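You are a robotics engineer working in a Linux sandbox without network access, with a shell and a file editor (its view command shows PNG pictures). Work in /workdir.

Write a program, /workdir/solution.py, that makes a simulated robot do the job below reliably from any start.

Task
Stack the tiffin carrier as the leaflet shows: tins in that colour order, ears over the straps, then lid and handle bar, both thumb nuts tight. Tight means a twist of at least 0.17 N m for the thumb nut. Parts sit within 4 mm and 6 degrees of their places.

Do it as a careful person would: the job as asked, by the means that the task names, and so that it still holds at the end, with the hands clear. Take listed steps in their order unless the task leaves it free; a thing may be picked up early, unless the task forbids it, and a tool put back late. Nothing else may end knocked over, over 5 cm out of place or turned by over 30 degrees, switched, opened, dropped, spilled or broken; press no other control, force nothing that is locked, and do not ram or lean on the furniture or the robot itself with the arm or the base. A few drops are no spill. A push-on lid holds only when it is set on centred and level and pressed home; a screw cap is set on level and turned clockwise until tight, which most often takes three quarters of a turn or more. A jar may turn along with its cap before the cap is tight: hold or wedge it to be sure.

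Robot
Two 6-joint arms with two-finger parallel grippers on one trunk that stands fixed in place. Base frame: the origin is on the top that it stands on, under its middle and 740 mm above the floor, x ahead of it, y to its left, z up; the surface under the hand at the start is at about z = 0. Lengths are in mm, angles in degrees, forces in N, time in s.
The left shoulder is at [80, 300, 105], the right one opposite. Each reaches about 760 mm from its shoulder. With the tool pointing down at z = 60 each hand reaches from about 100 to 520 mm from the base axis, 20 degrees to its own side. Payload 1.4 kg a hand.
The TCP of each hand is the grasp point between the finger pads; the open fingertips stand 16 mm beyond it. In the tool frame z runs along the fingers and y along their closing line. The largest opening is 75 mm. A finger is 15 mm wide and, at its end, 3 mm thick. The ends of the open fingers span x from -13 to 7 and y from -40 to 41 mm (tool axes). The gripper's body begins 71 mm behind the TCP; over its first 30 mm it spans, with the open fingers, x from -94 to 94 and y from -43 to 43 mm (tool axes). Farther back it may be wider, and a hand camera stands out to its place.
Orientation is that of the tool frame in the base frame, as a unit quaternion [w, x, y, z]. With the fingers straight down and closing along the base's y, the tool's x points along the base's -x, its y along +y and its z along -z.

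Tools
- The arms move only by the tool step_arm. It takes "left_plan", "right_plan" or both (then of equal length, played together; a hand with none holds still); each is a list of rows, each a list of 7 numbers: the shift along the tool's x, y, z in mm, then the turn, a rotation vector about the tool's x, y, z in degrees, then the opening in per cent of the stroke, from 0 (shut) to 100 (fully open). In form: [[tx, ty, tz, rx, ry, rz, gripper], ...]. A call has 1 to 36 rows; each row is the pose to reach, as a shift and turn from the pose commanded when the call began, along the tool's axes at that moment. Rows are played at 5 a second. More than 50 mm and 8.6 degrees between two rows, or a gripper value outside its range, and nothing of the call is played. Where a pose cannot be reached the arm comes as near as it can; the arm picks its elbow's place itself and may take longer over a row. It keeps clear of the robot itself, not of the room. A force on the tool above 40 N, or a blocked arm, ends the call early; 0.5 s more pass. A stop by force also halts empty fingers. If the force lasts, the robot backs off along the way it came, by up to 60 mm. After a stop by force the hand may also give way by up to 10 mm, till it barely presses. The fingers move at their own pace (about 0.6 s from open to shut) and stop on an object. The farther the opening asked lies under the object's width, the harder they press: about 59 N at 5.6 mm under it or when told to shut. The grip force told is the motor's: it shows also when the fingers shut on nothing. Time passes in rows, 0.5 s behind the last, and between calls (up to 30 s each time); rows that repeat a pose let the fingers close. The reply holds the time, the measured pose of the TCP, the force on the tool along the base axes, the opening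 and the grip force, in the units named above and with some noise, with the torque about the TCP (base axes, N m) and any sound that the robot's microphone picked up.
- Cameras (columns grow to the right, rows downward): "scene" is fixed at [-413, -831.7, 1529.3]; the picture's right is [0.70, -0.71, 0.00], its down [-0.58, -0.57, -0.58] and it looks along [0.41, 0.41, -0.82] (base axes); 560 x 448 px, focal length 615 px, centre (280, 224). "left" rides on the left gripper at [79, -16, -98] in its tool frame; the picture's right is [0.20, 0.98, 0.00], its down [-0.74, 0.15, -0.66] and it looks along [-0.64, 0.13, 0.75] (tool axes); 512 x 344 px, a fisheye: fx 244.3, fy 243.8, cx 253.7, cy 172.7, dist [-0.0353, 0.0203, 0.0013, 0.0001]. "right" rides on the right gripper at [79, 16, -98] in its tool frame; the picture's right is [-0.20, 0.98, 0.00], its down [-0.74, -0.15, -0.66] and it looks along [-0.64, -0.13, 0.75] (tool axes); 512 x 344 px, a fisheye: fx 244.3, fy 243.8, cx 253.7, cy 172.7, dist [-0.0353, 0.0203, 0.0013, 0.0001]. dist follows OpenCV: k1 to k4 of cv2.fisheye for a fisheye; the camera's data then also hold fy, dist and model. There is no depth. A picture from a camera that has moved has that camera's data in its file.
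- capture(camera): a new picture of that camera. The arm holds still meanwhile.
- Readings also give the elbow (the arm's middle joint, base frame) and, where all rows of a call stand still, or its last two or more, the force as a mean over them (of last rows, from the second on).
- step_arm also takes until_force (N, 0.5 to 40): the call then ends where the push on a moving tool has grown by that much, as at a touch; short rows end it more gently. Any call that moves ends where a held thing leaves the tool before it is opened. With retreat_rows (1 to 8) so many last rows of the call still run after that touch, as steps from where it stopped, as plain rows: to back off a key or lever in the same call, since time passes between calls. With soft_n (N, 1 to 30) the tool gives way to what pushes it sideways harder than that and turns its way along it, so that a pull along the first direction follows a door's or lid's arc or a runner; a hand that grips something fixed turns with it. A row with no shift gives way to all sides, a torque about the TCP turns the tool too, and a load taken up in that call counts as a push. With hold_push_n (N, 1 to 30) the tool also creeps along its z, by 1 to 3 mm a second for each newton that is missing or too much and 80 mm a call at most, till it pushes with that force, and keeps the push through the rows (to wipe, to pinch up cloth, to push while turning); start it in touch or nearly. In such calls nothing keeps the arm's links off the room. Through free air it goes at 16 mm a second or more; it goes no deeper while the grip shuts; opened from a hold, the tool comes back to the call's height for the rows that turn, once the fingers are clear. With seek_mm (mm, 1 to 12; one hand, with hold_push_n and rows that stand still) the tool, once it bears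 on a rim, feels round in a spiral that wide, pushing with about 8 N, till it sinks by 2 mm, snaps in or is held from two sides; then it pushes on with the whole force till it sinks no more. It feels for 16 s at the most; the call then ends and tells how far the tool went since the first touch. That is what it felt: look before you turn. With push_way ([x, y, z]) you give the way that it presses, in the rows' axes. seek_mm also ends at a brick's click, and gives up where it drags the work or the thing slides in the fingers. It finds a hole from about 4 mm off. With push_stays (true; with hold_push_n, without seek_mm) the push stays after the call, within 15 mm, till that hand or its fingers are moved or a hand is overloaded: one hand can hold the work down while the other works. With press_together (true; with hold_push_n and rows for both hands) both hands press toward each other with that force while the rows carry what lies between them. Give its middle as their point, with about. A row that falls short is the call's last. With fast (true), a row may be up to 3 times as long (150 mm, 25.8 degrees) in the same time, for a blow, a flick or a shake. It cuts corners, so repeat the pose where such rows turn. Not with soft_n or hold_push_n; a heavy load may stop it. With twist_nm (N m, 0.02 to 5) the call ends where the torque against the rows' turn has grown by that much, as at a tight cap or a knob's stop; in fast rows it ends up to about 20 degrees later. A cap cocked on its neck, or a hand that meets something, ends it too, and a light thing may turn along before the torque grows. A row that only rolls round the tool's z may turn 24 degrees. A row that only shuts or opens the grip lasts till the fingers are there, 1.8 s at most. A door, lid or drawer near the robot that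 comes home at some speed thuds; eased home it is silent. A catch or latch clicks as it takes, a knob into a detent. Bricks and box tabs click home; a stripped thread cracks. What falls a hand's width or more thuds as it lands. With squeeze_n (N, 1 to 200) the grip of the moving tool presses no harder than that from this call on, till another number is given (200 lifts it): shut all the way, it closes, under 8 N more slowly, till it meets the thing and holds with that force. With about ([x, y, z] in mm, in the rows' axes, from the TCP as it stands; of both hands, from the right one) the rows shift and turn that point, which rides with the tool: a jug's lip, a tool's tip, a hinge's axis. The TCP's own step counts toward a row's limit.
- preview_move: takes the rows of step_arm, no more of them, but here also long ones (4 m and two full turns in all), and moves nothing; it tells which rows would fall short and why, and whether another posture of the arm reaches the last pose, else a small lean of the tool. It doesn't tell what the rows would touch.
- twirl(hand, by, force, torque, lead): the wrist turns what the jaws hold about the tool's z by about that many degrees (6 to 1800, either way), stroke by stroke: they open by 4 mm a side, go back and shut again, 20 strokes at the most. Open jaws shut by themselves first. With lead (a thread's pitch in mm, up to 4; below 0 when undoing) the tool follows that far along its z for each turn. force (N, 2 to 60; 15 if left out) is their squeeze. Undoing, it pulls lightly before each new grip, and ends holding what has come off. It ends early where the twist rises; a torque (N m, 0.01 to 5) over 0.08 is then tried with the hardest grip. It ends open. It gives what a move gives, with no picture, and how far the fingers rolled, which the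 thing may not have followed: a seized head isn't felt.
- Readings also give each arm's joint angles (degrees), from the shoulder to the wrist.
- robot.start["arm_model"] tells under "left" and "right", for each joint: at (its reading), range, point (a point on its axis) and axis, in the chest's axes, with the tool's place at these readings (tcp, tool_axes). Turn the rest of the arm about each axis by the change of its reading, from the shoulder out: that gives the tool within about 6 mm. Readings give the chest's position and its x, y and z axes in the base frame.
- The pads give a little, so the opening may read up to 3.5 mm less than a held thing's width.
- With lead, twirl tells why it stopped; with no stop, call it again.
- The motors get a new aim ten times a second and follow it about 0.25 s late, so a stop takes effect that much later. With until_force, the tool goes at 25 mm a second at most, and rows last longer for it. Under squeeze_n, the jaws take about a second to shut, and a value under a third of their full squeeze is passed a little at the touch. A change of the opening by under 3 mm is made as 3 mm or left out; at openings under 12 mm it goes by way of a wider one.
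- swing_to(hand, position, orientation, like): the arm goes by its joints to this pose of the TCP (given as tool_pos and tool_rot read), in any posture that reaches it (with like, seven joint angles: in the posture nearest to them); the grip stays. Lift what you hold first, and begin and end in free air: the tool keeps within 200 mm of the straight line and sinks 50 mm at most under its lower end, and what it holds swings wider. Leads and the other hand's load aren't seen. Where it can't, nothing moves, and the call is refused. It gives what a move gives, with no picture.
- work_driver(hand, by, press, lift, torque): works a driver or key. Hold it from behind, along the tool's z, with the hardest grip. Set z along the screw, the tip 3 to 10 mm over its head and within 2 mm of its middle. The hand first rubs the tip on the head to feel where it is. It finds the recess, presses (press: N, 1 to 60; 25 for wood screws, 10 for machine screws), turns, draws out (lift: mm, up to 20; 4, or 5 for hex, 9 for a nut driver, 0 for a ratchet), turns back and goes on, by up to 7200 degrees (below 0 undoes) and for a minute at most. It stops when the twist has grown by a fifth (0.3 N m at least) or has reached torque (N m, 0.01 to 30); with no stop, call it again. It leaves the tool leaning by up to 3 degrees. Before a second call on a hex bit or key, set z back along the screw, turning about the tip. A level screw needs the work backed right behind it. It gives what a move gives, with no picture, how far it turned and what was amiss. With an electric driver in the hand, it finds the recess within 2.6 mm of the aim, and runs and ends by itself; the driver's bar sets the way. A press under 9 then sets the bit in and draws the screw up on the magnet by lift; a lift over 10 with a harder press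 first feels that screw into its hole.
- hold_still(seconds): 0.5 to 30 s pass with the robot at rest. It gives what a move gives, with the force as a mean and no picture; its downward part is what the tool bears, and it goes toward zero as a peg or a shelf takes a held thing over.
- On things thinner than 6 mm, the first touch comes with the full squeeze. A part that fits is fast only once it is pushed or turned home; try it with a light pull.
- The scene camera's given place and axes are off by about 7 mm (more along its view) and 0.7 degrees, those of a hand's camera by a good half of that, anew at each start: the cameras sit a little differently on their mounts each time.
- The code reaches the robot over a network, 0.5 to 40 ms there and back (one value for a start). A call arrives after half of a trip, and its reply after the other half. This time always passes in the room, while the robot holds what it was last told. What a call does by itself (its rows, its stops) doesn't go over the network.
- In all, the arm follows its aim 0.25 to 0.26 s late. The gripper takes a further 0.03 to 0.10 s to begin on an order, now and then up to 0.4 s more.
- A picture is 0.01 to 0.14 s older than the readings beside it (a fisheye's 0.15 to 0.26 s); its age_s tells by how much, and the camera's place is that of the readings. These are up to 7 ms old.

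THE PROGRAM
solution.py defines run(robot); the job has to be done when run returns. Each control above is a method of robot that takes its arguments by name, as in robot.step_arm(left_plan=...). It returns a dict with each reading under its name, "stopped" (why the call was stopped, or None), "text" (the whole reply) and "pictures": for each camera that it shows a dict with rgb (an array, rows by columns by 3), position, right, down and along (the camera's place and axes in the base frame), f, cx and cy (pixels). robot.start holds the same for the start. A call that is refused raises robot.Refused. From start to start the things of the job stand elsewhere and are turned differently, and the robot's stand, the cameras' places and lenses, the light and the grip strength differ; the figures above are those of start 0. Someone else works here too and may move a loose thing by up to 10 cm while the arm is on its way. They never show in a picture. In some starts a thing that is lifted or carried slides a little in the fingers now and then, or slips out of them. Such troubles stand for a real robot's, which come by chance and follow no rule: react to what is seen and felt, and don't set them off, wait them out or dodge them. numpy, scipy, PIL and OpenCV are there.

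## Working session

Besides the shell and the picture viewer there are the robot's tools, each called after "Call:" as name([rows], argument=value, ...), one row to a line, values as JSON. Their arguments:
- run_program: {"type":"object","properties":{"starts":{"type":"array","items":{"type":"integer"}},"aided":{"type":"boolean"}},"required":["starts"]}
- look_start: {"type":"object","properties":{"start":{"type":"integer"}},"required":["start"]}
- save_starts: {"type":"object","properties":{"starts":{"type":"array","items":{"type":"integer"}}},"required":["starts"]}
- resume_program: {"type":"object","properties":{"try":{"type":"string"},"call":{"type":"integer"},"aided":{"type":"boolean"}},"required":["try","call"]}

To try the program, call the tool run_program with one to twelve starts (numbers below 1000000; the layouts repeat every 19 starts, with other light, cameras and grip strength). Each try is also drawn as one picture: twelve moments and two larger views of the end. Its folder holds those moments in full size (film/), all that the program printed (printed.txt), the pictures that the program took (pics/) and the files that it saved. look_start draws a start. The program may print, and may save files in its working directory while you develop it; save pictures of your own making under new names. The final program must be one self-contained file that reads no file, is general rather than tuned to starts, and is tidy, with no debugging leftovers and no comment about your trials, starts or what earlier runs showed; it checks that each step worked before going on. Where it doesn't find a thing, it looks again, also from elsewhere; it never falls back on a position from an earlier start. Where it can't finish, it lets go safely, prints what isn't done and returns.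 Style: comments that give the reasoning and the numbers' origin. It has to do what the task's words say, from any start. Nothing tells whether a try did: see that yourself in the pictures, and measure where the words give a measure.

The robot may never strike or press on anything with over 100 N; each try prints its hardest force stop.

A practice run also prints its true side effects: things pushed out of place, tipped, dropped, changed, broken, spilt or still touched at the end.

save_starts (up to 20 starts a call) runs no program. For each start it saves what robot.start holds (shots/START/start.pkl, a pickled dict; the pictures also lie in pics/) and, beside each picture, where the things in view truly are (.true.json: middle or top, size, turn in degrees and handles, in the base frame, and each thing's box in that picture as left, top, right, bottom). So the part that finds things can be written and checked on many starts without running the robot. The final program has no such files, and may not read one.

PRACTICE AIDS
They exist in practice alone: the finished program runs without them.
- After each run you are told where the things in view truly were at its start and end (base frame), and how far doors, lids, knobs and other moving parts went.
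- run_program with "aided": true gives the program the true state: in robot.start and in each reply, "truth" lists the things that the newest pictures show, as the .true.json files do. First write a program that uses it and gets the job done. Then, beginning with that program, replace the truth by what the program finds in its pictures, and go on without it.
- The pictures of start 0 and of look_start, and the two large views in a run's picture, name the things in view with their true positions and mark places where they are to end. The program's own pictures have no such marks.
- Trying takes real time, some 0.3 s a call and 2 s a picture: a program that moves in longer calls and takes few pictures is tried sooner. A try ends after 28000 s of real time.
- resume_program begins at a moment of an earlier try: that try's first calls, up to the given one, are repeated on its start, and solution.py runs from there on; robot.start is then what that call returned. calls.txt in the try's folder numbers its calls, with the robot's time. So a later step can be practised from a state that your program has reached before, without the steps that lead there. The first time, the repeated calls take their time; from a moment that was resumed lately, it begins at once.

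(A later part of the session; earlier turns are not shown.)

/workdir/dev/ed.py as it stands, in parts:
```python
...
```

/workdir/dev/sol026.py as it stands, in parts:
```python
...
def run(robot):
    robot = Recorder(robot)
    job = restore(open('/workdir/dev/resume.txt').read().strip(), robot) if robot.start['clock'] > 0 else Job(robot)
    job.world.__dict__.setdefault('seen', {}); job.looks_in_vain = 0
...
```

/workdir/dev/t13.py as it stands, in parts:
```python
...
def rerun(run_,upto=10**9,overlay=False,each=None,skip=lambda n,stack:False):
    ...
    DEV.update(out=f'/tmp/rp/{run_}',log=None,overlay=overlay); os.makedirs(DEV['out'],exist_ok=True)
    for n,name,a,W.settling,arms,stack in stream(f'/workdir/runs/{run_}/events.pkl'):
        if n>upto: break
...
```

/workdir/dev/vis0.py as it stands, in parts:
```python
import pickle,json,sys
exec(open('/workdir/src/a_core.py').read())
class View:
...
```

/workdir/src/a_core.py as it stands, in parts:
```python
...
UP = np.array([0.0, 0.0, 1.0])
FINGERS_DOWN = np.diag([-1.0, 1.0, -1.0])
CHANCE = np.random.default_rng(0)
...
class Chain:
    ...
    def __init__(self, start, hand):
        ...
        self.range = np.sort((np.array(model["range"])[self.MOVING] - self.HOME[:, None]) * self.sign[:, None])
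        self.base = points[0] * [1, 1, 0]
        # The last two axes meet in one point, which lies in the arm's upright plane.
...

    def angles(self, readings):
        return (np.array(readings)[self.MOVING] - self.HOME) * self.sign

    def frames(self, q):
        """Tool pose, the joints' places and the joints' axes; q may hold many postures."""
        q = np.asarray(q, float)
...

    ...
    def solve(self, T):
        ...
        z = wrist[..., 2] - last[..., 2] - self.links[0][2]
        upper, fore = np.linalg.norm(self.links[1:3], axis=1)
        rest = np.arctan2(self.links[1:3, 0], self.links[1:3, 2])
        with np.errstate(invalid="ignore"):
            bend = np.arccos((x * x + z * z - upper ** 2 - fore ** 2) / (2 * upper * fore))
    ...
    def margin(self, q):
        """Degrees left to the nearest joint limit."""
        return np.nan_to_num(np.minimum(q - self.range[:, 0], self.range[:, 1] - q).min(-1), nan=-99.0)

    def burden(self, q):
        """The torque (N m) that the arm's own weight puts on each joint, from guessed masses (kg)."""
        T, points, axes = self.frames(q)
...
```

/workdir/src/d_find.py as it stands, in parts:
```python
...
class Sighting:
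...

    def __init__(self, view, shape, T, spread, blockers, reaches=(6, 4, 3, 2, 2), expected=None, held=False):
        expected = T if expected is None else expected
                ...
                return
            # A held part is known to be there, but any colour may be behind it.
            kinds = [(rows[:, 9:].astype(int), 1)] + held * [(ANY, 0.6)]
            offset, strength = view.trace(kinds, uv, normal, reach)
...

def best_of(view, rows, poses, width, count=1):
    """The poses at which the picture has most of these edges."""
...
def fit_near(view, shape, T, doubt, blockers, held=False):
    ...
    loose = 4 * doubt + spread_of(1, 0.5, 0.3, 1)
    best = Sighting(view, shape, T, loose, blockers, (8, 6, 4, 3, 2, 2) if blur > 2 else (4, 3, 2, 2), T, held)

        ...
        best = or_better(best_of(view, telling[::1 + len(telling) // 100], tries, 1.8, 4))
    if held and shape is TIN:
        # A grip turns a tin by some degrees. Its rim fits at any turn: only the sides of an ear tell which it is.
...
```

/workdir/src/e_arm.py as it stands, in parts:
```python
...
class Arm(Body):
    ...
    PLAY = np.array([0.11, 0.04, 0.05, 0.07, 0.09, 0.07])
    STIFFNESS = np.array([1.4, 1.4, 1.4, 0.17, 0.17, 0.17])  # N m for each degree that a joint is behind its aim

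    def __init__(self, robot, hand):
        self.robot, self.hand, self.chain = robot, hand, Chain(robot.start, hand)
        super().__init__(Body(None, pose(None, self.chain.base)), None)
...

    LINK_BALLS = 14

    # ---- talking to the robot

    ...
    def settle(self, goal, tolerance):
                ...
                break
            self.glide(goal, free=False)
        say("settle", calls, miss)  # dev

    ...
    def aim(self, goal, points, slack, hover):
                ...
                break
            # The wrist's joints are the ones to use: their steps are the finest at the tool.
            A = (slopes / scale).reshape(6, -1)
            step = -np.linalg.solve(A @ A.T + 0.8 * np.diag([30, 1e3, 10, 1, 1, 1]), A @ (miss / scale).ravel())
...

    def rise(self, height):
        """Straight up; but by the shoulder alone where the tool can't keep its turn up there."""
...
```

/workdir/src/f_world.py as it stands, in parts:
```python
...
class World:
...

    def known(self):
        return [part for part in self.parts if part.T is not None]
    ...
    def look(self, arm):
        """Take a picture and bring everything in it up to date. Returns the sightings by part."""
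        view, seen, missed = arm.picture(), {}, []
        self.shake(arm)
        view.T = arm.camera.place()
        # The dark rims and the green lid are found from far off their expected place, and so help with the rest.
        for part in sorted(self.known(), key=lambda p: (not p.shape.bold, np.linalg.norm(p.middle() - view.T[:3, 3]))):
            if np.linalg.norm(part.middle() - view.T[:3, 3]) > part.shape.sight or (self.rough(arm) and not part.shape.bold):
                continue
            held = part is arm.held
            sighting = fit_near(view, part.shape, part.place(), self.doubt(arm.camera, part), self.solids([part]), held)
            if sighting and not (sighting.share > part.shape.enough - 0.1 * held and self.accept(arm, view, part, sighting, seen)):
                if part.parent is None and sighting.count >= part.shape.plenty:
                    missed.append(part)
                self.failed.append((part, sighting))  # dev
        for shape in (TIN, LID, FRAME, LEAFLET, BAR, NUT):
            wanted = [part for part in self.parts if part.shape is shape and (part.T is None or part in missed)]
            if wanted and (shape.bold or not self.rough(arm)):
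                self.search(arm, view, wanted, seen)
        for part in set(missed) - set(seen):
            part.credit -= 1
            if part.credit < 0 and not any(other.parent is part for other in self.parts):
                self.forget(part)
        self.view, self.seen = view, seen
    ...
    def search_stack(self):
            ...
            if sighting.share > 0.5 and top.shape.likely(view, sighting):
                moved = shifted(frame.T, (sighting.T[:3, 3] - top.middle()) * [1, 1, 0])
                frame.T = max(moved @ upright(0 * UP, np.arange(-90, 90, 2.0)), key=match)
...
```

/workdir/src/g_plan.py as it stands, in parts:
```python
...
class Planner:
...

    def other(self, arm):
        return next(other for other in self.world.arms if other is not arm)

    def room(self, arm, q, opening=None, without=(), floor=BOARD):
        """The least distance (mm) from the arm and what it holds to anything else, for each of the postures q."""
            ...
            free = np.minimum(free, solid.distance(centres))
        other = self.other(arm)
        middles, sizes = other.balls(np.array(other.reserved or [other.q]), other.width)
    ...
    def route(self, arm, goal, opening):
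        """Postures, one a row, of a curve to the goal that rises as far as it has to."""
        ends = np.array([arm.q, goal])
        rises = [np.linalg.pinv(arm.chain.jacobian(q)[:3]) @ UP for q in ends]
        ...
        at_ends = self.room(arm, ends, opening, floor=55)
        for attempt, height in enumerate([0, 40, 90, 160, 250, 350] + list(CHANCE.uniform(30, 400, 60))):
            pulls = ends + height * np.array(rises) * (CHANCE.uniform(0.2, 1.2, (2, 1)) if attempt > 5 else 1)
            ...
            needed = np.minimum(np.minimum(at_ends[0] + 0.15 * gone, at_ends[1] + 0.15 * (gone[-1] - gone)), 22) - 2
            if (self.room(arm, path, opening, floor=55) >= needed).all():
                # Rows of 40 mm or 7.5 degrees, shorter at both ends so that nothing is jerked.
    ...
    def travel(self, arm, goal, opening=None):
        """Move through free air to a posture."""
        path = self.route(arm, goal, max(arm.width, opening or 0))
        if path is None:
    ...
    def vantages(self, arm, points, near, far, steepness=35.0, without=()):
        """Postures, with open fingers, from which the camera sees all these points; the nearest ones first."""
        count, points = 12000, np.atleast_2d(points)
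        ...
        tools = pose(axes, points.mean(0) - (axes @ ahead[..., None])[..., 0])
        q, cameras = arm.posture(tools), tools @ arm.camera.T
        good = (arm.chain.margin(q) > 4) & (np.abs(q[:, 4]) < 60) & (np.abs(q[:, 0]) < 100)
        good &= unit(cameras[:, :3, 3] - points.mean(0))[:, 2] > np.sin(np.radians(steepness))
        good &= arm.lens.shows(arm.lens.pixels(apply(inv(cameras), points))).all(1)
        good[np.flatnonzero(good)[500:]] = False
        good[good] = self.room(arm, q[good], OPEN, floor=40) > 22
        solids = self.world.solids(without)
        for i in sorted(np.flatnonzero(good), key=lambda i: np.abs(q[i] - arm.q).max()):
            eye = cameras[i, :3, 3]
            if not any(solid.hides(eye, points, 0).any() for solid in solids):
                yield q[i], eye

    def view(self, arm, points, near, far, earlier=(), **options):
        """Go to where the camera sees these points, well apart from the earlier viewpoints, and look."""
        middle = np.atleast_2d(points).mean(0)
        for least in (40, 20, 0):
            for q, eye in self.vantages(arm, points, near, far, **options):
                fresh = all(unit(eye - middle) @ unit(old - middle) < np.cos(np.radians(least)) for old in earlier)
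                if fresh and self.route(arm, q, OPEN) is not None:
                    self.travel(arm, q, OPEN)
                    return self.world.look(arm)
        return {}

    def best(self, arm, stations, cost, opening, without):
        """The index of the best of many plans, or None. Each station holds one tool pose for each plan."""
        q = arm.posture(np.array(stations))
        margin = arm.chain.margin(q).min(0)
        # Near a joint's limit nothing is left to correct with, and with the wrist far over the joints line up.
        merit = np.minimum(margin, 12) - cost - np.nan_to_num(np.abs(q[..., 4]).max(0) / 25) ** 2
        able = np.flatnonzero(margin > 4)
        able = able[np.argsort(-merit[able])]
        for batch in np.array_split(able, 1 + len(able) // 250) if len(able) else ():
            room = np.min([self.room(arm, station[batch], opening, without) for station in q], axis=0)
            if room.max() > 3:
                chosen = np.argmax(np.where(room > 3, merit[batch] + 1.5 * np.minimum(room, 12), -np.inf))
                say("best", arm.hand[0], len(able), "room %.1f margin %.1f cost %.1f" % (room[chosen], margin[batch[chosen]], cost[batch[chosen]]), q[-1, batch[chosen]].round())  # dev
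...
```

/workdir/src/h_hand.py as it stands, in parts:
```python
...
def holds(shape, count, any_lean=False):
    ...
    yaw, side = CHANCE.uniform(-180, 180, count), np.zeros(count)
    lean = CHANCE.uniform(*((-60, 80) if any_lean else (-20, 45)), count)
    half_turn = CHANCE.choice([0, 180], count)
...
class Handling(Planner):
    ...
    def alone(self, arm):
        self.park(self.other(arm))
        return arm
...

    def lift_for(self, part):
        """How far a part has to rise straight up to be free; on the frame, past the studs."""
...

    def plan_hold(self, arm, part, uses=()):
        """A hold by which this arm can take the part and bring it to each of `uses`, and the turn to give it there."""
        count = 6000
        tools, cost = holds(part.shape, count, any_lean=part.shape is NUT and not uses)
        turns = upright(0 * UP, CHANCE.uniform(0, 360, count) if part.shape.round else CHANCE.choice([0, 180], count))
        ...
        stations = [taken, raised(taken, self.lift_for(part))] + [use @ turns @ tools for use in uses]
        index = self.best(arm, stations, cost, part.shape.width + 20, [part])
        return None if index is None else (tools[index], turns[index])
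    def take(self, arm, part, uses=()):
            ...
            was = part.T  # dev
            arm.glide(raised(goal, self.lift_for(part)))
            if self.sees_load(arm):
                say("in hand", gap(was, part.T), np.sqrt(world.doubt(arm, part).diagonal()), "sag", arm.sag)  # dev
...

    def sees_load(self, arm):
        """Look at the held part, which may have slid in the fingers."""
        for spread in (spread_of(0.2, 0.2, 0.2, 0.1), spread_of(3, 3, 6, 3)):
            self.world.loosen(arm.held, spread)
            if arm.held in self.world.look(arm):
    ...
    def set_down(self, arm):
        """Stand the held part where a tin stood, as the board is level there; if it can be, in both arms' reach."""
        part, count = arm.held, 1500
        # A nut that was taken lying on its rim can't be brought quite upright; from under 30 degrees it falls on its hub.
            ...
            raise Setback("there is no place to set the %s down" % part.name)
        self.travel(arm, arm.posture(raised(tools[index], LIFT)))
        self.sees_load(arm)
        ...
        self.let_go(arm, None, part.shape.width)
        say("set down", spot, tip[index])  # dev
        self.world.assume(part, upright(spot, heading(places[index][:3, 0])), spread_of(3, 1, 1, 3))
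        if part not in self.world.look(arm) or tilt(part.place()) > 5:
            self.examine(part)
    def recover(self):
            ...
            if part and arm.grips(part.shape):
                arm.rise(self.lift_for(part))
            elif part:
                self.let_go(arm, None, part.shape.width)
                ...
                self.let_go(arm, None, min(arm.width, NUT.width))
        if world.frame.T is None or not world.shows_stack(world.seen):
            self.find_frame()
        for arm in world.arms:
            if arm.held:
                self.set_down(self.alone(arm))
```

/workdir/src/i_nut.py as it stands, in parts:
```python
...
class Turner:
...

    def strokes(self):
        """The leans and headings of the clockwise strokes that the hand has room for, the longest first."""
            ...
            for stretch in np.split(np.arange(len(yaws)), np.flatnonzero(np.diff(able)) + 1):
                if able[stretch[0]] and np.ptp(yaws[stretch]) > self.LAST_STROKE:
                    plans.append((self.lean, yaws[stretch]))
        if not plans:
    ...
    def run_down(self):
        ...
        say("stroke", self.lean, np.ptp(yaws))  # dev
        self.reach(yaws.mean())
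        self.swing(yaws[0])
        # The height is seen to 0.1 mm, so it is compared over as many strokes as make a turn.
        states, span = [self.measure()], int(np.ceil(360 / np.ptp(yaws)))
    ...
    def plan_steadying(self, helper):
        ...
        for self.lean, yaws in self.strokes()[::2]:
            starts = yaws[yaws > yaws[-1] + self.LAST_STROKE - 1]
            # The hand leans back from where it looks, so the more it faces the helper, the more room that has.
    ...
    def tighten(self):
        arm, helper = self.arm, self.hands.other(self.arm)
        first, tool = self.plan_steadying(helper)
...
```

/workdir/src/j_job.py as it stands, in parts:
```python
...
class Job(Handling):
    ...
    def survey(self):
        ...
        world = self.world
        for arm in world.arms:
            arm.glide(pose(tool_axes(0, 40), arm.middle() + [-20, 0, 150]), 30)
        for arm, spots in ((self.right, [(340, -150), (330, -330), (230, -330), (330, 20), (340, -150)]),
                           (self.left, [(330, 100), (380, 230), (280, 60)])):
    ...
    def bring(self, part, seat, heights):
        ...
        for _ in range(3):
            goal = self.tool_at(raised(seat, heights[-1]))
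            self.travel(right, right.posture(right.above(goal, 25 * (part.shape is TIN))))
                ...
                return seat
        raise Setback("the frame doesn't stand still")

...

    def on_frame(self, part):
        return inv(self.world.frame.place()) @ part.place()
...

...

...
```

```bash
cd /workdir; cat dev/t6.py dev/fake.py
```

```text
# dry run of planning on the kinematic fake with a perfect look
exec(open('/workdir/dev/lib.py').read()); exec(open('/workdir/dev/rp.py').read()); exec(open('/workdir/dev/fake.py').read())
def fake_job(n):
    rb=Fake(n); job=Job(rb); W=job.world
    for shape in TRUE_NAMES:
        ts=sorted(truth_of(rb.start,shape),key=lambda x:(x[0][1,3]>-100,x[0][0,3]))
        for p,(T,t) in zip([p for p in W.parts if p.shape is shape],ts):
            if shape is LEAFLET: T=upright([*t['centre'][:2],0],t['yaw']+90)@upright([-95,0,0])
            if shape is NUT and t['tilt']>5: R=spin(0,-t['tilt']); T=pose(R,np.array(t['centre'])-R@[0,0,7])
            W.assume(p,T,spread_of(1,1,1,1))
    job.hues=np.eye(3); job.level_spots=[p.middle() for p in W.tins]
    for a in W.arms: a.glide(pose(tool_axes(0,40),a.middle()+[-20,0,150]),30); a.band=lambda q:0*np.asarray(q)
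    return job
def look(s,a): s.seen={p:1 for p in s.known()}; return s.seen
World.look=look
_t=Handling.take
def take(s,arm,part,*a,**k): DEV['w']=part.shape.width; return _t(s,arm,part,*a,**k)
Handling.take=take
_r=Fake.r
def r(s):
    for h in s.w: s.w[h]=max(s.w[h],DEV.get('w',0))
    return _r(s)
Fake.r=r
DEV['out']='/tmp'
if __name__=='__main__':
  for n in map(int,sys.argv[1:]):
    job=fake_job(n); out=[]; say('=====',n)
    for name,step in (('t0',lambda: job.stack_tin(0)),('t1',lambda: job.stack_tin(1)),('t2',lambda: job.stack_tin(2)),('lid',job.put_lid),('bar',job.put_bar)):
        t=time.process_time(); c=job.right.robot.t
        try: step(); out.append('%s %.0f/%.0fs'%(name,time.process_time()-t,job.right.robot.t-c))
        except Setback as e: out.append(name+' FAIL '+str(e)+' '+str([f.name for f in traceback.extract_tb(e.__traceback__)][2:])); break
    print(n,*out)
# a kinematic stand-in for the robot, to catch crashes before a real try
class Fake:
    class Refused(Exception): pass
    def __init__(s,n):
        s.start=pickle.load(open(f'/workdir/shots/{n}/start.pkl','rb')); s.T={h:read_pose(s.start,h) for h in('left','right')}; s.w={h:75 for h in s.T}; s.t=0
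        T={}
        for f in glob.glob(f'/workdir/shots/{n}/pics/*.true.json'):
            for t in json.load(open(f))['things']: T[(t['name'],*t['centre'])]=t
        s.start['truth']=list(T.values())
    def r(s):
        r=dict(s.start,stopped=None,clock=s.t,pictures={})
        for h,T in s.T.items():
            x,y,z,w=Rotation.from_matrix(T[:3,:3]).as_quat(); r[h+'_tool_pos']=T[:3,3].tolist(); r[h+'_tool_rot']=[w,x,y,z]; r[h+'_gripper_width']=s.w[h]
        return r
    def hold_still(s,seconds): s.t+=seconds; return s.r()
    def capture(s,camera): return dict(pictures={camera:dict(s.start['pictures'][camera],rgb=np.zeros((344,512,3),np.uint8))})
    def swing_to(s,hand,position,orientation,like=None):
        s.T[hand]=read_pose({hand+'_tool_pos':position,hand+'_tool_rot':orientation},hand); return s.r()
    def step_arm(s,**k):
        for h in s.T:
            if h+'_plan' in k:
                p=np.array(k[h+'_plan']); assert len(p)<=36 and np.isfinite(p).all()
                N=nudge(np.vstack([np.zeros(6),p[:,:6]])); g=gap(N[:-1],N[1:]); m=3 if k.get('fast') else 1
                assert np.linalg.norm(g[:,:3],axis=1).max()<=50*m and np.linalg.norm(g[:,3:],axis=1).max()<=8.6*m
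                s.T[h]=s.T[h]@N[-1]; s.w[h]=p[-1,6]*.75; s.t+=len(p)*.2+.5
        return s.r()
```

```bash
cd /workdir; cp -r src /tmp/src_before27; cat > /tmp/e1.py <<'EOF'
exec(open('/workdir/dev/ed.py').read())
# ---- core
sub('a_core.py','FINGERS_DOWN = np.diag','LEVEL = np.array([1.0, 1.0, 0.0])\nFINGERS_DOWN = np.diag')
sub('a_core.py','self.base = points[0] * [1, 1, 0]','self.base = points[0] * LEVEL')
between('a_core.py','''
    def angles(self, readings):''','''
    def frames''','''        # The upper arm and the forearm: their lengths, and their angles from the vertical at HOME.
        self.lengths = np.linalg.norm(self.links[1:3], axis=1)
        self.rest = np.arctan2(self.links[1:3, 0], self.links[1:3, 2])
''')
sub('a_core.py','''        upper, fore = np.linalg.norm(self.links[1:3], axis=1)
        rest = np.arctan2(self.links[1:3, 0], self.links[1:3, 2])
''','''        (upper, fore), rest = self.lengths, self.rest
''')
between('a_core.py','''        """Degrees left to the nearest joint limit."""''','''
    def burden''','''        """Degrees left to the nearest joint limit. Near full stretch, 3 mm of reach count as a degree."""
        bend = np.radians(q[..., 2]) + self.rest[1] - self.rest[0]
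        reach = self.lengths.sum() * (1 - np.cos(bend / 2))
        spare = np.minimum(q - self.range[:, 0], self.range[:, 1] - q).min(-1)
        return np.nan_to_num(np.minimum(spare, reach / 3), nan=-99.0)
''')
# ---- find
s=open('/workdir/src/d_find.py').read()
s=s.replace('held=False','lenient=False').replace(', T, held)',', T, lenient)').replace('+ held * [','+ lenient * [').replace('if held and shape is TIN','if lenient and shape is TIN')
s=s.replace('# A held part is known to be there, but any colour may be behind it.','# A lenient fit is for a part that is known to be there, but may have any colour behind it.')
open('/workdir/src/d_find.py','w').write(s)
# ---- arm
sub('e_arm.py','''    LINK_BALLS = 14

''','''    def hulls(self):
        """What of this arm may stand in the other camera's way."""
        return ([Hull(apply(self.place(), corners)) for corners in finger_hulls(self.width)]
                + [Solid(centre, [radius] * 3, True) for centre, radius in zip(*self.balls(self.q, self.width)) if radius > 15])

''')
sub('e_arm.py','''behind its aim

    def __init__''','''behind its aim
    LINK_BALLS = 14

    def __init__''')
sub('e_arm.py','''                break
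            # The wrist's joints''','''                break
            if len(errors) >= 8 and min(errors[-8:]) > 3:
                say("aim", np.round(errors, 1).tolist(), "h %.1f" % height)  # dev
                raise Setback("the %s is caught on something" % self.held.name)
            # The wrist's joints''')
between('e_arm.py','''    def rise(self, height):''','''            self.glide(goal, free=False)
        else''','''    def can_glide(self, goal):
        return min(self.chain.margin(self.q), self.chain.margin(self.posture(goal))) > 2

    def rise(self, height):
        """Straight up; but by the shoulder alone where the tool can't keep its turn up there."""
        goal = raised(self.place(), height)
        if self.can_glide(goal):
''')
# ---- world
sub('f_world.py','''    def known(self):''','''    def other(self, arm):
        return next(other for other in self.arms if other is not arm)

    def known(self):''')
between('f_world.py','''        view, seen, missed = arm.picture(), {}, []''','''        for shape in (TIN, LID, FRAME''','''        view, seen, missed = arm.picture(), {}, []
        self.shake(arm)
        view.T, eye, hulls = arm.camera.place(), arm.camera.middle(), self.other(arm).hulls()
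        # The dark rims and the green lid are found from far off their expected place, and so help with the rest.
        for part in sorted(self.known(), key=lambda p: (not p.shape.bold, np.linalg.norm(p.middle() - eye))):
            shape = part.shape
            if np.linalg.norm(part.middle() - eye) > shape.sight or (self.rough(arm) and not shape.bold):
                continue
            blockers = self.solids([part]) + [hull for hull in hulls if hull.hides(eye, part.middle(), 150)]
            on_stud = shape is NUT and part.parent is self.frame
            lenient = on_stud or part.parent in self.arms
            sighting = fit_near(view, shape, part.place(), self.doubt(arm.camera, part), blockers, lenient)
            if sighting is None:
                continue
            right = sighting.share > shape.enough * (1 - 0.2 * lenient) and (not on_stud or shape.likely(view, sighting))
            if right and self.accept(arm, view, part, sighting, seen):
                continue
            self.failed.append((part, sighting))  # dev
            if part.parent is None and sighting.count >= shape.plenty:
                missed.append(part)
''')
sub('f_world.py','(sighting.T[:3, 3] - top.middle()) * [1, 1, 0]','(sighting.T[:3, 3] - top.middle()) * LEVEL')
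# ---- plan
sub('g_plan.py','''    def other(self, arm):
        return next(other for other in self.world.arms if other is not arm)

''','')
sub('g_plan.py','other = self.other(arm)','other = self.world.other(arm)')
sub('h_hand.py','self.park(self.other(arm))','self.park(self.world.other(arm))')
sub('i_nut.py','self.hands.other(self.arm)','self.world.other(self.arm)')
between('g_plan.py','''        ends = np.array([arm.q, goal])''','''        for attempt, height''','''        def room(q):
            # The fingers open or close on the way. Cloth and other things that aren't part of the job are up to 60 mm high.
            return np.min([self.room(arm, q, width, floor=55) for width in {None, opening}], axis=0)

        ends = np.array([arm.q, goal])
        rises = [np.linalg.pinv(arm.chain.jacobian(q)[:3]) @ UP for q in ends]
        s, at_ends = np.linspace(0, 1, 41)[:, None], room(ends)
''')
sub('g_plan.py','(self.room(arm, path, opening, floor=55) >= needed)','(room(path) >= needed)')
sub('g_plan.py','self.route(arm, goal, max(arm.width, opening or 0))','self.route(arm, goal, opening)')
sub('g_plan.py','"""Postures, with open fingers, from which the camera sees all these points; the nearest ones first."""','"""Postures, with open fingers, from which the camera sees all these points; and the camera\'s places."""')
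between('g_plan.py','''        q, cameras = arm.posture(tools)''','''    def best''','''        q, cameras = arm.posture(tools), tools @ arm.camera.T
        eyes = cameras[:, :3, 3]
        good = (arm.chain.margin(q) > 4) & (np.abs(q[:, 4]) < 60) & (np.abs(q[:, 0]) < 100)
        good &= unit(eyes - points.mean(0))[:, 2] > np.sin(np.radians(steepness))
        good &= arm.lens.shows(arm.lens.pixels(apply(inv(cameras), points))).all(1)
        good[np.flatnonzero(good)[1500:]] = False
        for solid in self.world.solids(without) + self.world.other(arm).hulls():
            for point in points[::1 + len(points) // 12]:
                good[good] = ~solid.hides(point, eyes[good], 0)
        good[np.flatnonzero(good)[500:]] = False
        if good.any():
            good[good] = self.room(arm, q[good], OPEN, floor=40) > 22
        return q[good], eyes[good]

    def view(self, arm, points, near, far, earlier=(), across=40, **options):
        """Go to where the camera sees these points, if it can be so many degrees across the earlier views, and look."""
        middle = np.atleast_2d(points).mean(0)
        for widened in (1, 1.4):
            q, eyes = self.vantages(arm, points, near, widened * far, **options)
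            alike = np.abs(unit(eyes - middle) @ unit(np.reshape(earlier, (-1, 3)) - middle).T).max(1, initial=0)
            novelty = np.minimum(np.degrees(np.arccos(np.minimum(alike, 1))), across)
            for goal in q[np.argsort(np.abs(q - arm.q).max(1) - 8 * novelty)[:6]]:
                path = self.route(arm, goal, OPEN)
                if path is not None:
                    arm.follow(path, opening=OPEN)
                    return self.world.look(arm)
        say("NO VANTAGE", arm.hand, middle, len(q))  # dev
        return {}

    def behind_handle(self, arm, point, tools):
        """For each of the tool's poses, whether the handle would hide a nut at this point from the hand's camera."""
        eyes, bar = (tools @ arm.camera.T)[:, :3, 3], self.world.bar.place()
        return np.any([solid.moved(bar).hides(point, eyes, NUT.RIM + 2) for solid in BAR.solids[1:]], axis=0)

''')
sub('g_plan.py','able = np.flatnonzero(margin > 4)','able = np.flatnonzero((margin > 4) & np.isfinite(cost))')
# ---- hand
sub('h_hand.py','((-60, 80) if any_lean','((-180, 180) if any_lean')
between('h_hand.py','''    def lift_for(self, part):''','''    def plan_hold''','''    def in_frame(self, part):
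        frame = self.world.frame
        return frame.T is not None and apart(part.middle(), frame.middle()) < 30 and part.middle()[2] < FRAME.STUD_TOP

    def lift_for(self, part):
        """How far a part has to rise straight up to be free; in the frame, past the studs."""
        return max(LIFT, self.in_frame(part) * (FRAME.STUD_TOP + 5 - part.middle()[2]))

''')
between('h_hand.py','''        count = 6000
        tools, cost''','''        index = self.best''','''        any_lean = part.shape is NUT and not uses
        count = 15000 if any_lean else 6000
        tools, cost = holds(part.shape, count, any_lean)
        turns = upright(0 * UP, CHANCE.uniform(0, 360, count) if part.shape.round else CHANCE.choice([0, 180], count))
        taken = part.place() @ tools
        stations = [taken, raised(taken, self.lift_for(part))] + [use @ turns @ tools for use in uses]
        if part.shape is NUT:
            # Both fingers have to come equally near to the table, however it lies.
            cost += (taken[:, 2, 1] / 0.04) ** 2
            if uses:
                cost[self.behind_handle(arm, uses[0][:3, 3], stations[2])] = np.inf
''')
sub('h_hand.py','''            arm.glide(raised(goal, self.lift_for(part)))
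            if self.sees_load(arm):''','''            if self.lift(arm):''')
between('h_hand.py','''    def sees_load(self, arm):''','''            self.world.loosen(arm.held''','''    def lift(self, arm):
        """Raise the held part clear. Returns whether it is then seen in the hand."""
        part, low, caged = arm.held, arm.place(), self.in_frame(arm.held)
        if caged and part.shape is TIN and self.sees_load(arm):
            # A tilted tin jams between the straps: level it about its ears first.
            ears = TIN.EAR_FOOT * UP
            level = upright(apply(part.place(), ears) - ears, heading(part.place()[:3, 0])) @ inv(part.T)
            if arm.can_glide(level):
                arm.glide(level, free=False)
        arm.rise(self.lift_for(part), free=not caged)
        seen = self.sees_load(arm)
        # The motors tell about 4 N for a tin, and 11 N or more with the carrier hanging on it.
        if caged and not self.world.shows_stack(self.world.seen) and arm.feels("contact_force")[2] < -7.5:
            arm.glide(low, free=False)
            self.let_go(arm, None, part.shape.width)
            raise Setback("the %s is jammed in the frame" % part.name)
        return seen

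    def sees_load(self, arm):
        """Look at the held part, which may have slid between the pads or swung about their closing line."""
        slid = carry(inv(arm.held.T)) * [4, 1, 4, 3, 12, 3]
        for spread in (spread_of(0.2, 0.2, 0.2, 0.1), slid @ slid.T):
''')
sub('e_arm.py','def rise(self, height):','def rise(self, height, free=False):')
sub('e_arm.py','''        if self.can_glide(goal):
            self.glide(goal, free=False)''','''        if self.can_glide(goal):
            self.glide(goal, free=free)''')
between('h_hand.py','''        part, count = arm.held, 1500''','''        self.travel(arm, arm.posture(raised(tools[index], LIFT)))''','''        part, count, solids = arm.held, 12000, self.world.solids([arm.held])
        spots = CHANCE.choice(self.level_spots, count)
        # A nut that was taken tipped over can't be brought quite upright. From under 28 degrees it falls on its hub;
        # from up to 110 it stays on its rim, to be taken once more.
        tip = CHANCE.uniform(-110, 110, count) * (part.shape is NUT)
        rights_itself, sine, cosine = np.abs(tip) < 28, np.abs(np.sin(np.radians(tip))), np.cos(np.radians(tip))
        height = np.max([r * sine - z * cosine for r, z in ((NUT.HUB, 0), (NUT.RIM, NUT.FOOT), (NUT.RIM, NUT.TOP))], axis=0)
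        axes = spin(2, CHANCE.uniform(0, 360, count)) @ rot(np.outer(tip, unit(part.T[1, :3] * LEVEL)))
        places = pose(axes, spots + np.outer(height, UP))
        tools = places @ inv(part.T)
        cost = np.abs(tip) + 100 * ~rights_itself + np.max([apart(spots, each.chain.base) for each in self.world.arms], 0) / 3
        cost[np.min([solid.distance(spots + 12 * UP) for solid in solids], axis=0) < 30] = np.inf
        index = self.best(arm, [raised(tools, 10), raised(tools, LIFT)], cost, arm.width + 14, ())
        if index is None:
            raise Setback("there is no place to set the %s down" % part.name)
''')
between('h_hand.py','''        say("set down", spot''','''        if part not in self.world.look(arm) or tilt''','''        say("set down", spots[index], tip[index])  # dev
        rests = upright(spots[index], heading(axes[index][:, 0])) if rights_itself[index] else places[index]
        self.world.assume(part, rests, spread_of(3, 1, 1, 3))
''')
sub('h_hand.py','                arm.rise(self.lift_for(part))\n','                self.lift(arm)\n')
between('h_hand.py','''        if world.frame.T is None or not world.shows_stack''',None,'''        try:
            if world.frame.T is None or not world.shows_stack(world.seen):
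                self.find_frame()
        finally:
            for arm in world.arms:
                if arm.held:
                    self.set_down(self.alone(arm))
''')
# ---- nut
sub('i_nut.py','''    def strokes(self):''','''    def in_sight(self, yaws):
        return ~self.hands.behind_handle(self.arm, self.nut.middle(), self.grip_at(yaws))

    def strokes(self):''')
sub('i_nut.py','''                if able[stretch[0]] and np.ptp(yaws[stretch]) > self.LAST_STROKE:
''','''                # The nut is looked at before each stroke.
                stretch = stretch[np.cumsum(able[stretch] & self.in_sight(yaws[stretch])) > 0]
                if len(stretch) and np.ptp(yaws[stretch]) > self.LAST_STROKE:
''')
sub('i_nut.py','''        self.reach(yaws.mean())
        self.swing(yaws[0])
''','''        self.reach(yaws[0])
''')
sub('i_nut.py','starts = yaws[yaws > yaws[-1] + self.LAST_STROKE - 1]','starts = yaws[(yaws > yaws[-1] + self.LAST_STROKE - 1) & self.in_sight(yaws)]')
# ---- job
sub('j_job.py','''        for arm in world.arms:
            arm.glide(pose(tool_axes(0, 40), arm.middle() + [-20, 0, 150]), 30)
''','''        if world.view is None:
            # Nothing is known yet, so straight up is the only safe way.
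            for arm in world.arms:
                arm.glide(pose(tool_axes(0, 40), arm.middle() * LEVEL + [-20, 0, 270]), 30)
''')
between('j_job.py','''            goal = self.tool_at(raised(seat, heights[-1]))''','''        raise Setback("the frame doesn't stand''','''            goal = self.tool_over(raised(seat, heights[-1]))
            self.travel(right, right.posture(goal))
            self.watch()
            planned, goal = goal, self.tool_over(raised(seat, heights[-1]))
            if apart(planned[:3, 3], goal[:3, 3]) < 4:
                right.settle(goal, 2.5)
                return seat
''')
sub('j_job.py','''    def on_frame(self, part):''','''    def tool_over(self, place):
        """Like tool_at, but a tin is 25 mm higher, as its bottom has to clear the studs, and may tip a little for it."""
        part, low = self.right.held, self.tool_at(place)
        high = self.right.above(low, 25 * (part.shape is TIN))
        return shifted(high, ((low - high) @ part.T)[:3, 3] * LEVEL)

    def on_frame(self, part):''')
between('j_job.py','''    def mate(self, meeting, points, play):''','''    def lower(self, seat):''','''    def look_across(self, points):
        """Bring the left camera to see, across the right one's view, where the held part meets the frame."""
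        eye = self.right.camera.middle()
        return any(self.view(self.left, point - 4 * UP, 130, 240, [eye], 60, steepness=10, without=[self.world.frame])
                   for point in sorted(points, key=lambda point: -apart(point, eye)))

    def offer(self, target, points, play, both_cameras):
        """Aim the held part at this place on the frame, lower it by 5 mm more, and see where it gets to."""
        arm, frame = self.right, self.world.frame
        for _ in range(3):
            if both_cameras:
                self.world.look(self.left)
            self.watch()
            if arm.aim(frame.place() @ target, points, 0.6 * play, HOVER) < 2:
                break
        arm.dip(arm.landing(frame.place() @ target, points)[0] * arm.per_degree() + 5.5)
        self.world.loosen(frame, NUDGED)
        self.watch()
        return self.on_frame(arm.held)

    def mate(self, meeting, points, play):
        """Start the held part onto the frame. At `meeting` these points of it just reach what they go over.

        `play` is what they have to spare there, along and across the frame. The arm gives by 1 mm or more for each
        newton, so a miss presses with a few newtons only.
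        """
        arm, frame, points, play = self.right, self.world.frame, np.array(points, float), np.array(play)
        self.watch()
        arm.glide(arm.above(self.tool_at(meeting), HOVER + 1), 4)
        # The pictures may mislead, mostly along the line of sight. These are guesses at where the part seems to be
        # when it fits; each miss rules out those near it.
        count, sight = 600, unit(apply(inv(frame.place() @ meeting), arm.camera.middle()) * LEVEL)
        guesses = upright(CHANCE.normal(0, 0.35, (count, 3)) * LEVEL + CHANCE.laplace(0, 1, (count, 1)) * sight,
                          CHANCE.normal(0, 0.6, count))
        spots, chances, guess, both_cameras = apply(guesses, points), np.ones(count), np.eye(4), False

        def would_fit(at):
            return np.exp(-(np.linalg.norm((at - spots)[..., :2] / play, axis=-1) ** 4).sum(-1))

        try:
            for attempt in range(12):
                reached = inv(meeting) @ self.offer(meeting @ guess, points, play, both_cameras)
                heights = apply(reached, points)[:, 2] - points[:, 2]
                say("dipped", arm.held.name, gap(np.eye(4), guess)[[0, 1, 5]], "seen", (apply(reached, points) - points).ravel(), "tilt %.1f" % tilt(reached), arm.reply["right_contact_force"])  # dev
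                if heights.max() < -2.5 and tilt(reached) < 8:
                    return
                arm.dip(heights.min() - HOVER)
                self.world.loosen(frame, NUDGED)
                if attempt == 0 and self.look_across(apply(frame.place() @ meeting, points)):
                    both_cameras = True
                    continue
                for tried in (guess, reached):
                    chances *= 1 - 0.8 * would_fit(apply(tried, points))
                guess = guesses[np.argmax(would_fit(spots[:, None]) @ chances)]
        finally:
            self.park(self.left)
        raise Setback("the %s doesn't go on" % arm.held.name)

''')
sub('j_job.py','''        # An ear has 1 mm to spare on each side of a strap; along its slot, the stud leaves it 5 mm.
''','''        # An ear has 1 mm to spare on each side of a strap. Along its slot a stud leaves it more, and across the
        # slot the stud then guides it.
''')
sub('j_job.py','ears, (3, 1))','ears, (6, 1))')
EOF
python3 /tmp/e1.py && cat > dev/y2.py <<'EOF'


def log_errors(world, arm, seen):
    for p in world.known():
        if (p.parent in world.arms or (p.shape is NUT and p.parent is world.frame)) and world.frame.T is not None and apart(p.middle(), world.frame.middle()) < 110:
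            e = rel_error(world, p)
            if e: say('  REL', p.name.split()[-1], 'err', e[0], '%.2f' % e[1], 'true', e[2], '%.2f' % e[3], 'tilt', e[4], e[5])


def run(robot):
    robot = Recorder(robot)
    DEV['events'], DEV['hook'] = open('events.pkl', 'wb'), log_errors
    job = restore(open('/workdir/dev/resume.txt').read().strip(), robot) if robot.start['clock'] > 0 else Job(robot)
    steps = job.steps()[getattr(job, 'done', 0):]
    try:
        while steps and job.persist(steps[0][1]):
            steps.pop(0)
        job.persist(job.stand_back)
        print("left:", [n for n, _ in steps][:1])
    except Exception:
        say(traceback.format_exc()[-900:]); print("CRASH")
    report(job.world)
EOF
cat dev/lib.py | head -30; cat dev/t13.py; cat dev/rp.py | head -40
```

```text
import pickle,json,sys,glob,time,os
for _f in sorted(glob.glob('/workdir/src/*.py')): exec(compile(open(_f).read(),_f,'exec'))
np.set_printoptions(precision=2,suppress=True,linewidth=200,floatmode='fixed',sign=' ')
def canvas(v,s=2): return cv2.resize(np.clip(v.rgb[...,::-1],0,255).astype(np.uint8),None,fx=s,fy=s,interpolation=cv2.INTER_CUBIC)
def dots(im,uv,col,s=2,r=0):
    for u in np.reshape(uv,(-1,2)):
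        if np.isfinite(u).all() and abs(u).max()<5000: cv2.circle(im,tuple(map(int,np.round((u+.5)*s-.5))),r,col,-1)
def tile(ims,cols):
    ims=list(ims)
    while len(ims)%cols: ims.append(np.zeros_like(ims[0]))
    return np.vstack([np.hstack(ims[i:i+cols]) for i in range(0,len(ims),cols)])
# usage: t13.py run [upto] [overlay] ; runs the present perception through a run's recorded events
exec(open('/workdir/dev/lib.py').read()); exec(open('/workdir/dev/harness.py').read())
if 'rel_error' not in globals(): exec(open('/workdir/dev/truthcmp.py').read())
def stream(path):
    with open(path,'rb') as f:
        while True:
            try: yield pickle.load(f)
            except Exception: return
def dec(r):
    r=dict(r); r['pictures']={k:{**p,'rgb':cv2.imdecode(p['rgb'],1)} for k,p in r.get('pictures',{}).items()}; return r
class Rp:
    class Refused(Exception): pass
    def __init__(s,calls): s.calls,s.start,s.i=calls,dec(calls[0][2]),0
    def hold_still(s,**k): return s.calls[s.i-1][2]
    def capture(s,**k): noted('capture',s.calls[s.i][2]); return dec(s.calls[s.i][2])
def rerun(run_,upto=10**9,overlay=False,each=None,skip=lambda n,stack:False):
    calls=list(stream(f'/workdir/runs/{run_}/calls.pkl')); rb=Rp(calls); W=World(rb)
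    DEV.update(out=f'/tmp/rp/{run_}',log=None,overlay=overlay); os.makedirs(DEV['out'],exist_ok=True)
    for n,name,a,W.settling,arms,stack in stream(f'/workdir/runs/{run_}/events.pkl'):
        if n>upto: break
        a=[W.bodies[x[1]] if isinstance(x,tuple) else x for x in a]
        for arm,(arm.q,arm.travelled,arm.width) in zip(W.arms,arms): pass
        rb.i=DEV['n']=n+2*(name=='look')
        if name=='look' and skip(n+2,stack): continue
        try: r=getattr(W,name)(*a)
        except Setback as e: say('SKIP',name,e); continue
        if name=='look':
            for arm in W.arms:
                e=arm.held and rel_error(W,arm.held)
                if e: say('   REL',arm.held.name.split()[-1],e[0].round(1),'yaw %.1f'%e[1],'true',e[2].round(1),'%.0f'%e[3],'tilt',*e[4:],stack[-4:])
            if each: each(W,a[0],r,stack)
    report(W)
    return W
if __name__=='__main__' and len(sys.argv)>1 and sys.argv[0].endswith('t13.py'):
    rerun(sys.argv[1],int(sys.argv[2]) if len(sys.argv)>2 else 10**9,len(sys.argv)>3)
# replay helpers: exec after lib.py
exec(open('/workdir/dev/harness.py').read())
def load(run):
    out=[]
    with open(glob.glob(f'/workdir/runs/{run}/calls.pkl')[0],'rb') as f:
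        while True:
            try: n,k,r=pickle.load(f)
            except Exception: break
            for p in r.get('pictures',{}).values(): p['rgb']=cv2.imdecode(p['rgb'],1)
            out.append((n,k,r))
    return out
class Replayer:
    class Refused(Exception): pass
    def __init__(s,calls): s.calls,s.start,s.i=calls,calls[0][2],0
    def hold_still(s,**k): return s.calls[s.i-1][2]
    def capture(s,**k): return s.calls[s.i][2]
def truth_of(r,shape):
    out=[]
    for t in r.get('truth') or []:
        if t['name']==TRUE_NAMES[shape]: out.append((upright([*t['centre'][:2],t['foot_top_z'][0]],t['yaw']),t))
    return out
def relook(run,upto=10**9,out=None,overlay=False,each=None):
    calls=load(run); rb=Replayer(calls); W=World(rb)
    DEV.update(out=out or f'/tmp/rp/{run}',log=None,overlay=overlay); os.makedirs(DEV['out'],exist_ok=True)
    for i,(n,k,r) in enumerate(calls[:upto+1]):
        rb.i=DEV['n']=i
        if 'left_tool_pos' in r:
            for a in W.arms: a.note(r)
        if n=='capture':
            a=next(a for a in W.arms if a.hand==k['camera']); seen=W.look(a)
            if each: each(W,a,seen,i,r)
    return W,calls
```

```bash
cd /workdir; export OMP_NUM_THREADS=1 OPENBLAS_NUM_THREADS=1; (python3 dev/t11.py 0 1 2 3 4 5 6 7 8 9 > /tmp/d1.txt 2>&1 &) ; cat > dev/t14.py <<'EOF'
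# frame search on every survey picture in which the true frame is within sight
exec(open('/workdir/dev/t13.py').read())
cases=[]
for run_ in sorted(glob.glob('/workdir/runs/026_*')):
    views=[]
    def each(W,arm,seen,stack):
        if not W.rough(arm): views.append((W.view,W.solids([W.frame]),DEV['n']))
    ck=sorted(int(os.path.basename(f)[:-4]) for f in glob.glob(run_+'/ck/*.pkl'))
    W=rerun(os.path.basename(run_),ck[1] if len(ck)>1 else 60,each=each)
    if W.frame.T is None: print(run_,'no frame'); continue
    cases+=[(os.path.basename(run_),n,v,b,W.frame.place()) for v,b,n in views]
with open('/tmp/framecases.pkl','wb') as f: Saver(f).dump(cases)
print(len(cases))
EOF
time python3 dev/t14.py; cat /tmp/d1.txt
```

```text
104
    left lean 55 helper lean 28    right lean 22 helper lean 440 [] True 17s cpu, 400s sim
    right lean 28 helper lean 35    right lean 25 helper lean 601 [] True 21s cpu, 430s sim
    left lean 37 helper lean 32    right lean 25 helper lean 372 [] True 23s cpu, 417s sim
    left lean 49 helper lean 21    right lean 25 helper lean 463 [] True 18s cpu, 392s sim
    right lean 28 helper lean 47    right lean 25 helper lean 614 [] True 20s cpu, 422s sim
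    left lean 49 helper lean 33    right lean 22 helper lean 495 [] True 15s cpu, 381s sim
real	2m9.380s
user	2m3.431s
sys	0m4.691s
```

```bash
cd /workdir; export OMP_NUM_THREADS=1 OPENBLAS_NUM_THREADS=1; cat > dev/t15.py <<'EOF'
exec(open('/workdir/dev/t13.py').read())
cases=Loader(open('/tmp/framecases.pkl','rb')).load()
def trial(verbose=True):
    ok=bad=tot=0; t=time.process_time()
    for run_,n,view,blockers,F in cases:
        eye=view.T[:3,3]; d=np.linalg.norm(F[:3,3]-eye)
        rows=in_view(view,FRAME,F,blockers)[0]
        vis=d<FRAME.sight and len(rows)>=FRAME.plenty and (rows[:,2]<=10).sum()>40
        middle=eye+170*unit(view.T[:3,2]*LEVEL); res=None; notes=[]
        for score,T in outline_peaks(view,FRAME,0,middle,260,8):
            if score<0.25 or np.linalg.norm(T[:3,3]-eye)>FRAME.sight: continue
            s=work_out(view,FRAME,T,blockers)
            if apart(T[:3,3],F[:3,3])<20: notes.append('sc %.2f cnt %d sh %.2f lik %d yaw %.0f z %.1f tilt %.1f'%(score,s.count,s.share,s.count and FRAME.likely(view,s),wrap(heading(s.T[:3,0])-heading(F[:3,0]),180),s.T[2,3],tilt(s.T)))
            if s.count<FRAME.plenty or s.share<FRAME.enough+0.1 or not FRAME.likely(view,s): continue
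            res=s; break
        good=res is not None and apart(res.T[:3,3],F[:3,3])<15 and abs(wrap(heading(res.T[:3,0])-heading(F[:3,0]),180))<4
        tot+=vis; ok+=good; bad+=res is not None and not good
        if verbose and ((vis and not good) or (res is not None and not good)): print(run_,n,'d %.0f rows %d'%(d,len(rows)),notes,'' if res is None else 'WRONG %s'%res.T[:3,3])
    print('visible',tot,'found',ok,'wrong',bad,'%.0fs'%(time.process_time()-t))
if sys.argv[0].endswith('t15.py'): trial()
EOF
python3 dev/t15.py; cat /tmp/d1.txt | tail -4
```

```text
026_start10 30 d 427 rows 221 ['sc 0.53 cnt 225 sh 0.54 lik 1 yaw 3 z -5.7 tilt 0.4'] 
026_start18 34 d 353 rows 212 ['sc 0.55 cnt 137 sh 0.56 lik 1 yaw 34 z -5.0 tilt 0.2'] 
026_start2 46 d 426 rows 156 ['sc 0.54 cnt 164 sh 0.35 lik 1 yaw -2 z -5.6 tilt 0.2'] 
026_start6 35 d 265 rows 165 ['sc 0.60 cnt 167 sh 0.58 lik 1 yaw -1 z -2.0 tilt 0.7'] 
026_start6 41 d 384 rows 115 ['sc 0.32 cnt 115 sh 0.38 lik 1 yaw 0 z -6.4 tilt 0.6'] 
026_start8 30 d 363 rows 209 ['sc 0.49 cnt 209 sh 0.58 lik 1 yaw 1 z -2.9 tilt 0.4'] 
visible 48 found 42 wrong 0 64s
Setback: the left hand has no room to turn the thumb nut.
    right lean 34 helper lean 52    right lean 22 helper lean 537 [] True 23s cpu, 409s sim
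    right lean 43 helper lean 28    right lean 25 helper lean 578 [] True 21s cpu, 418s sim
    right lean 31 helper lean 29    right lean 22 helper lean 399 [] True 18s cpu, 423s sim
```

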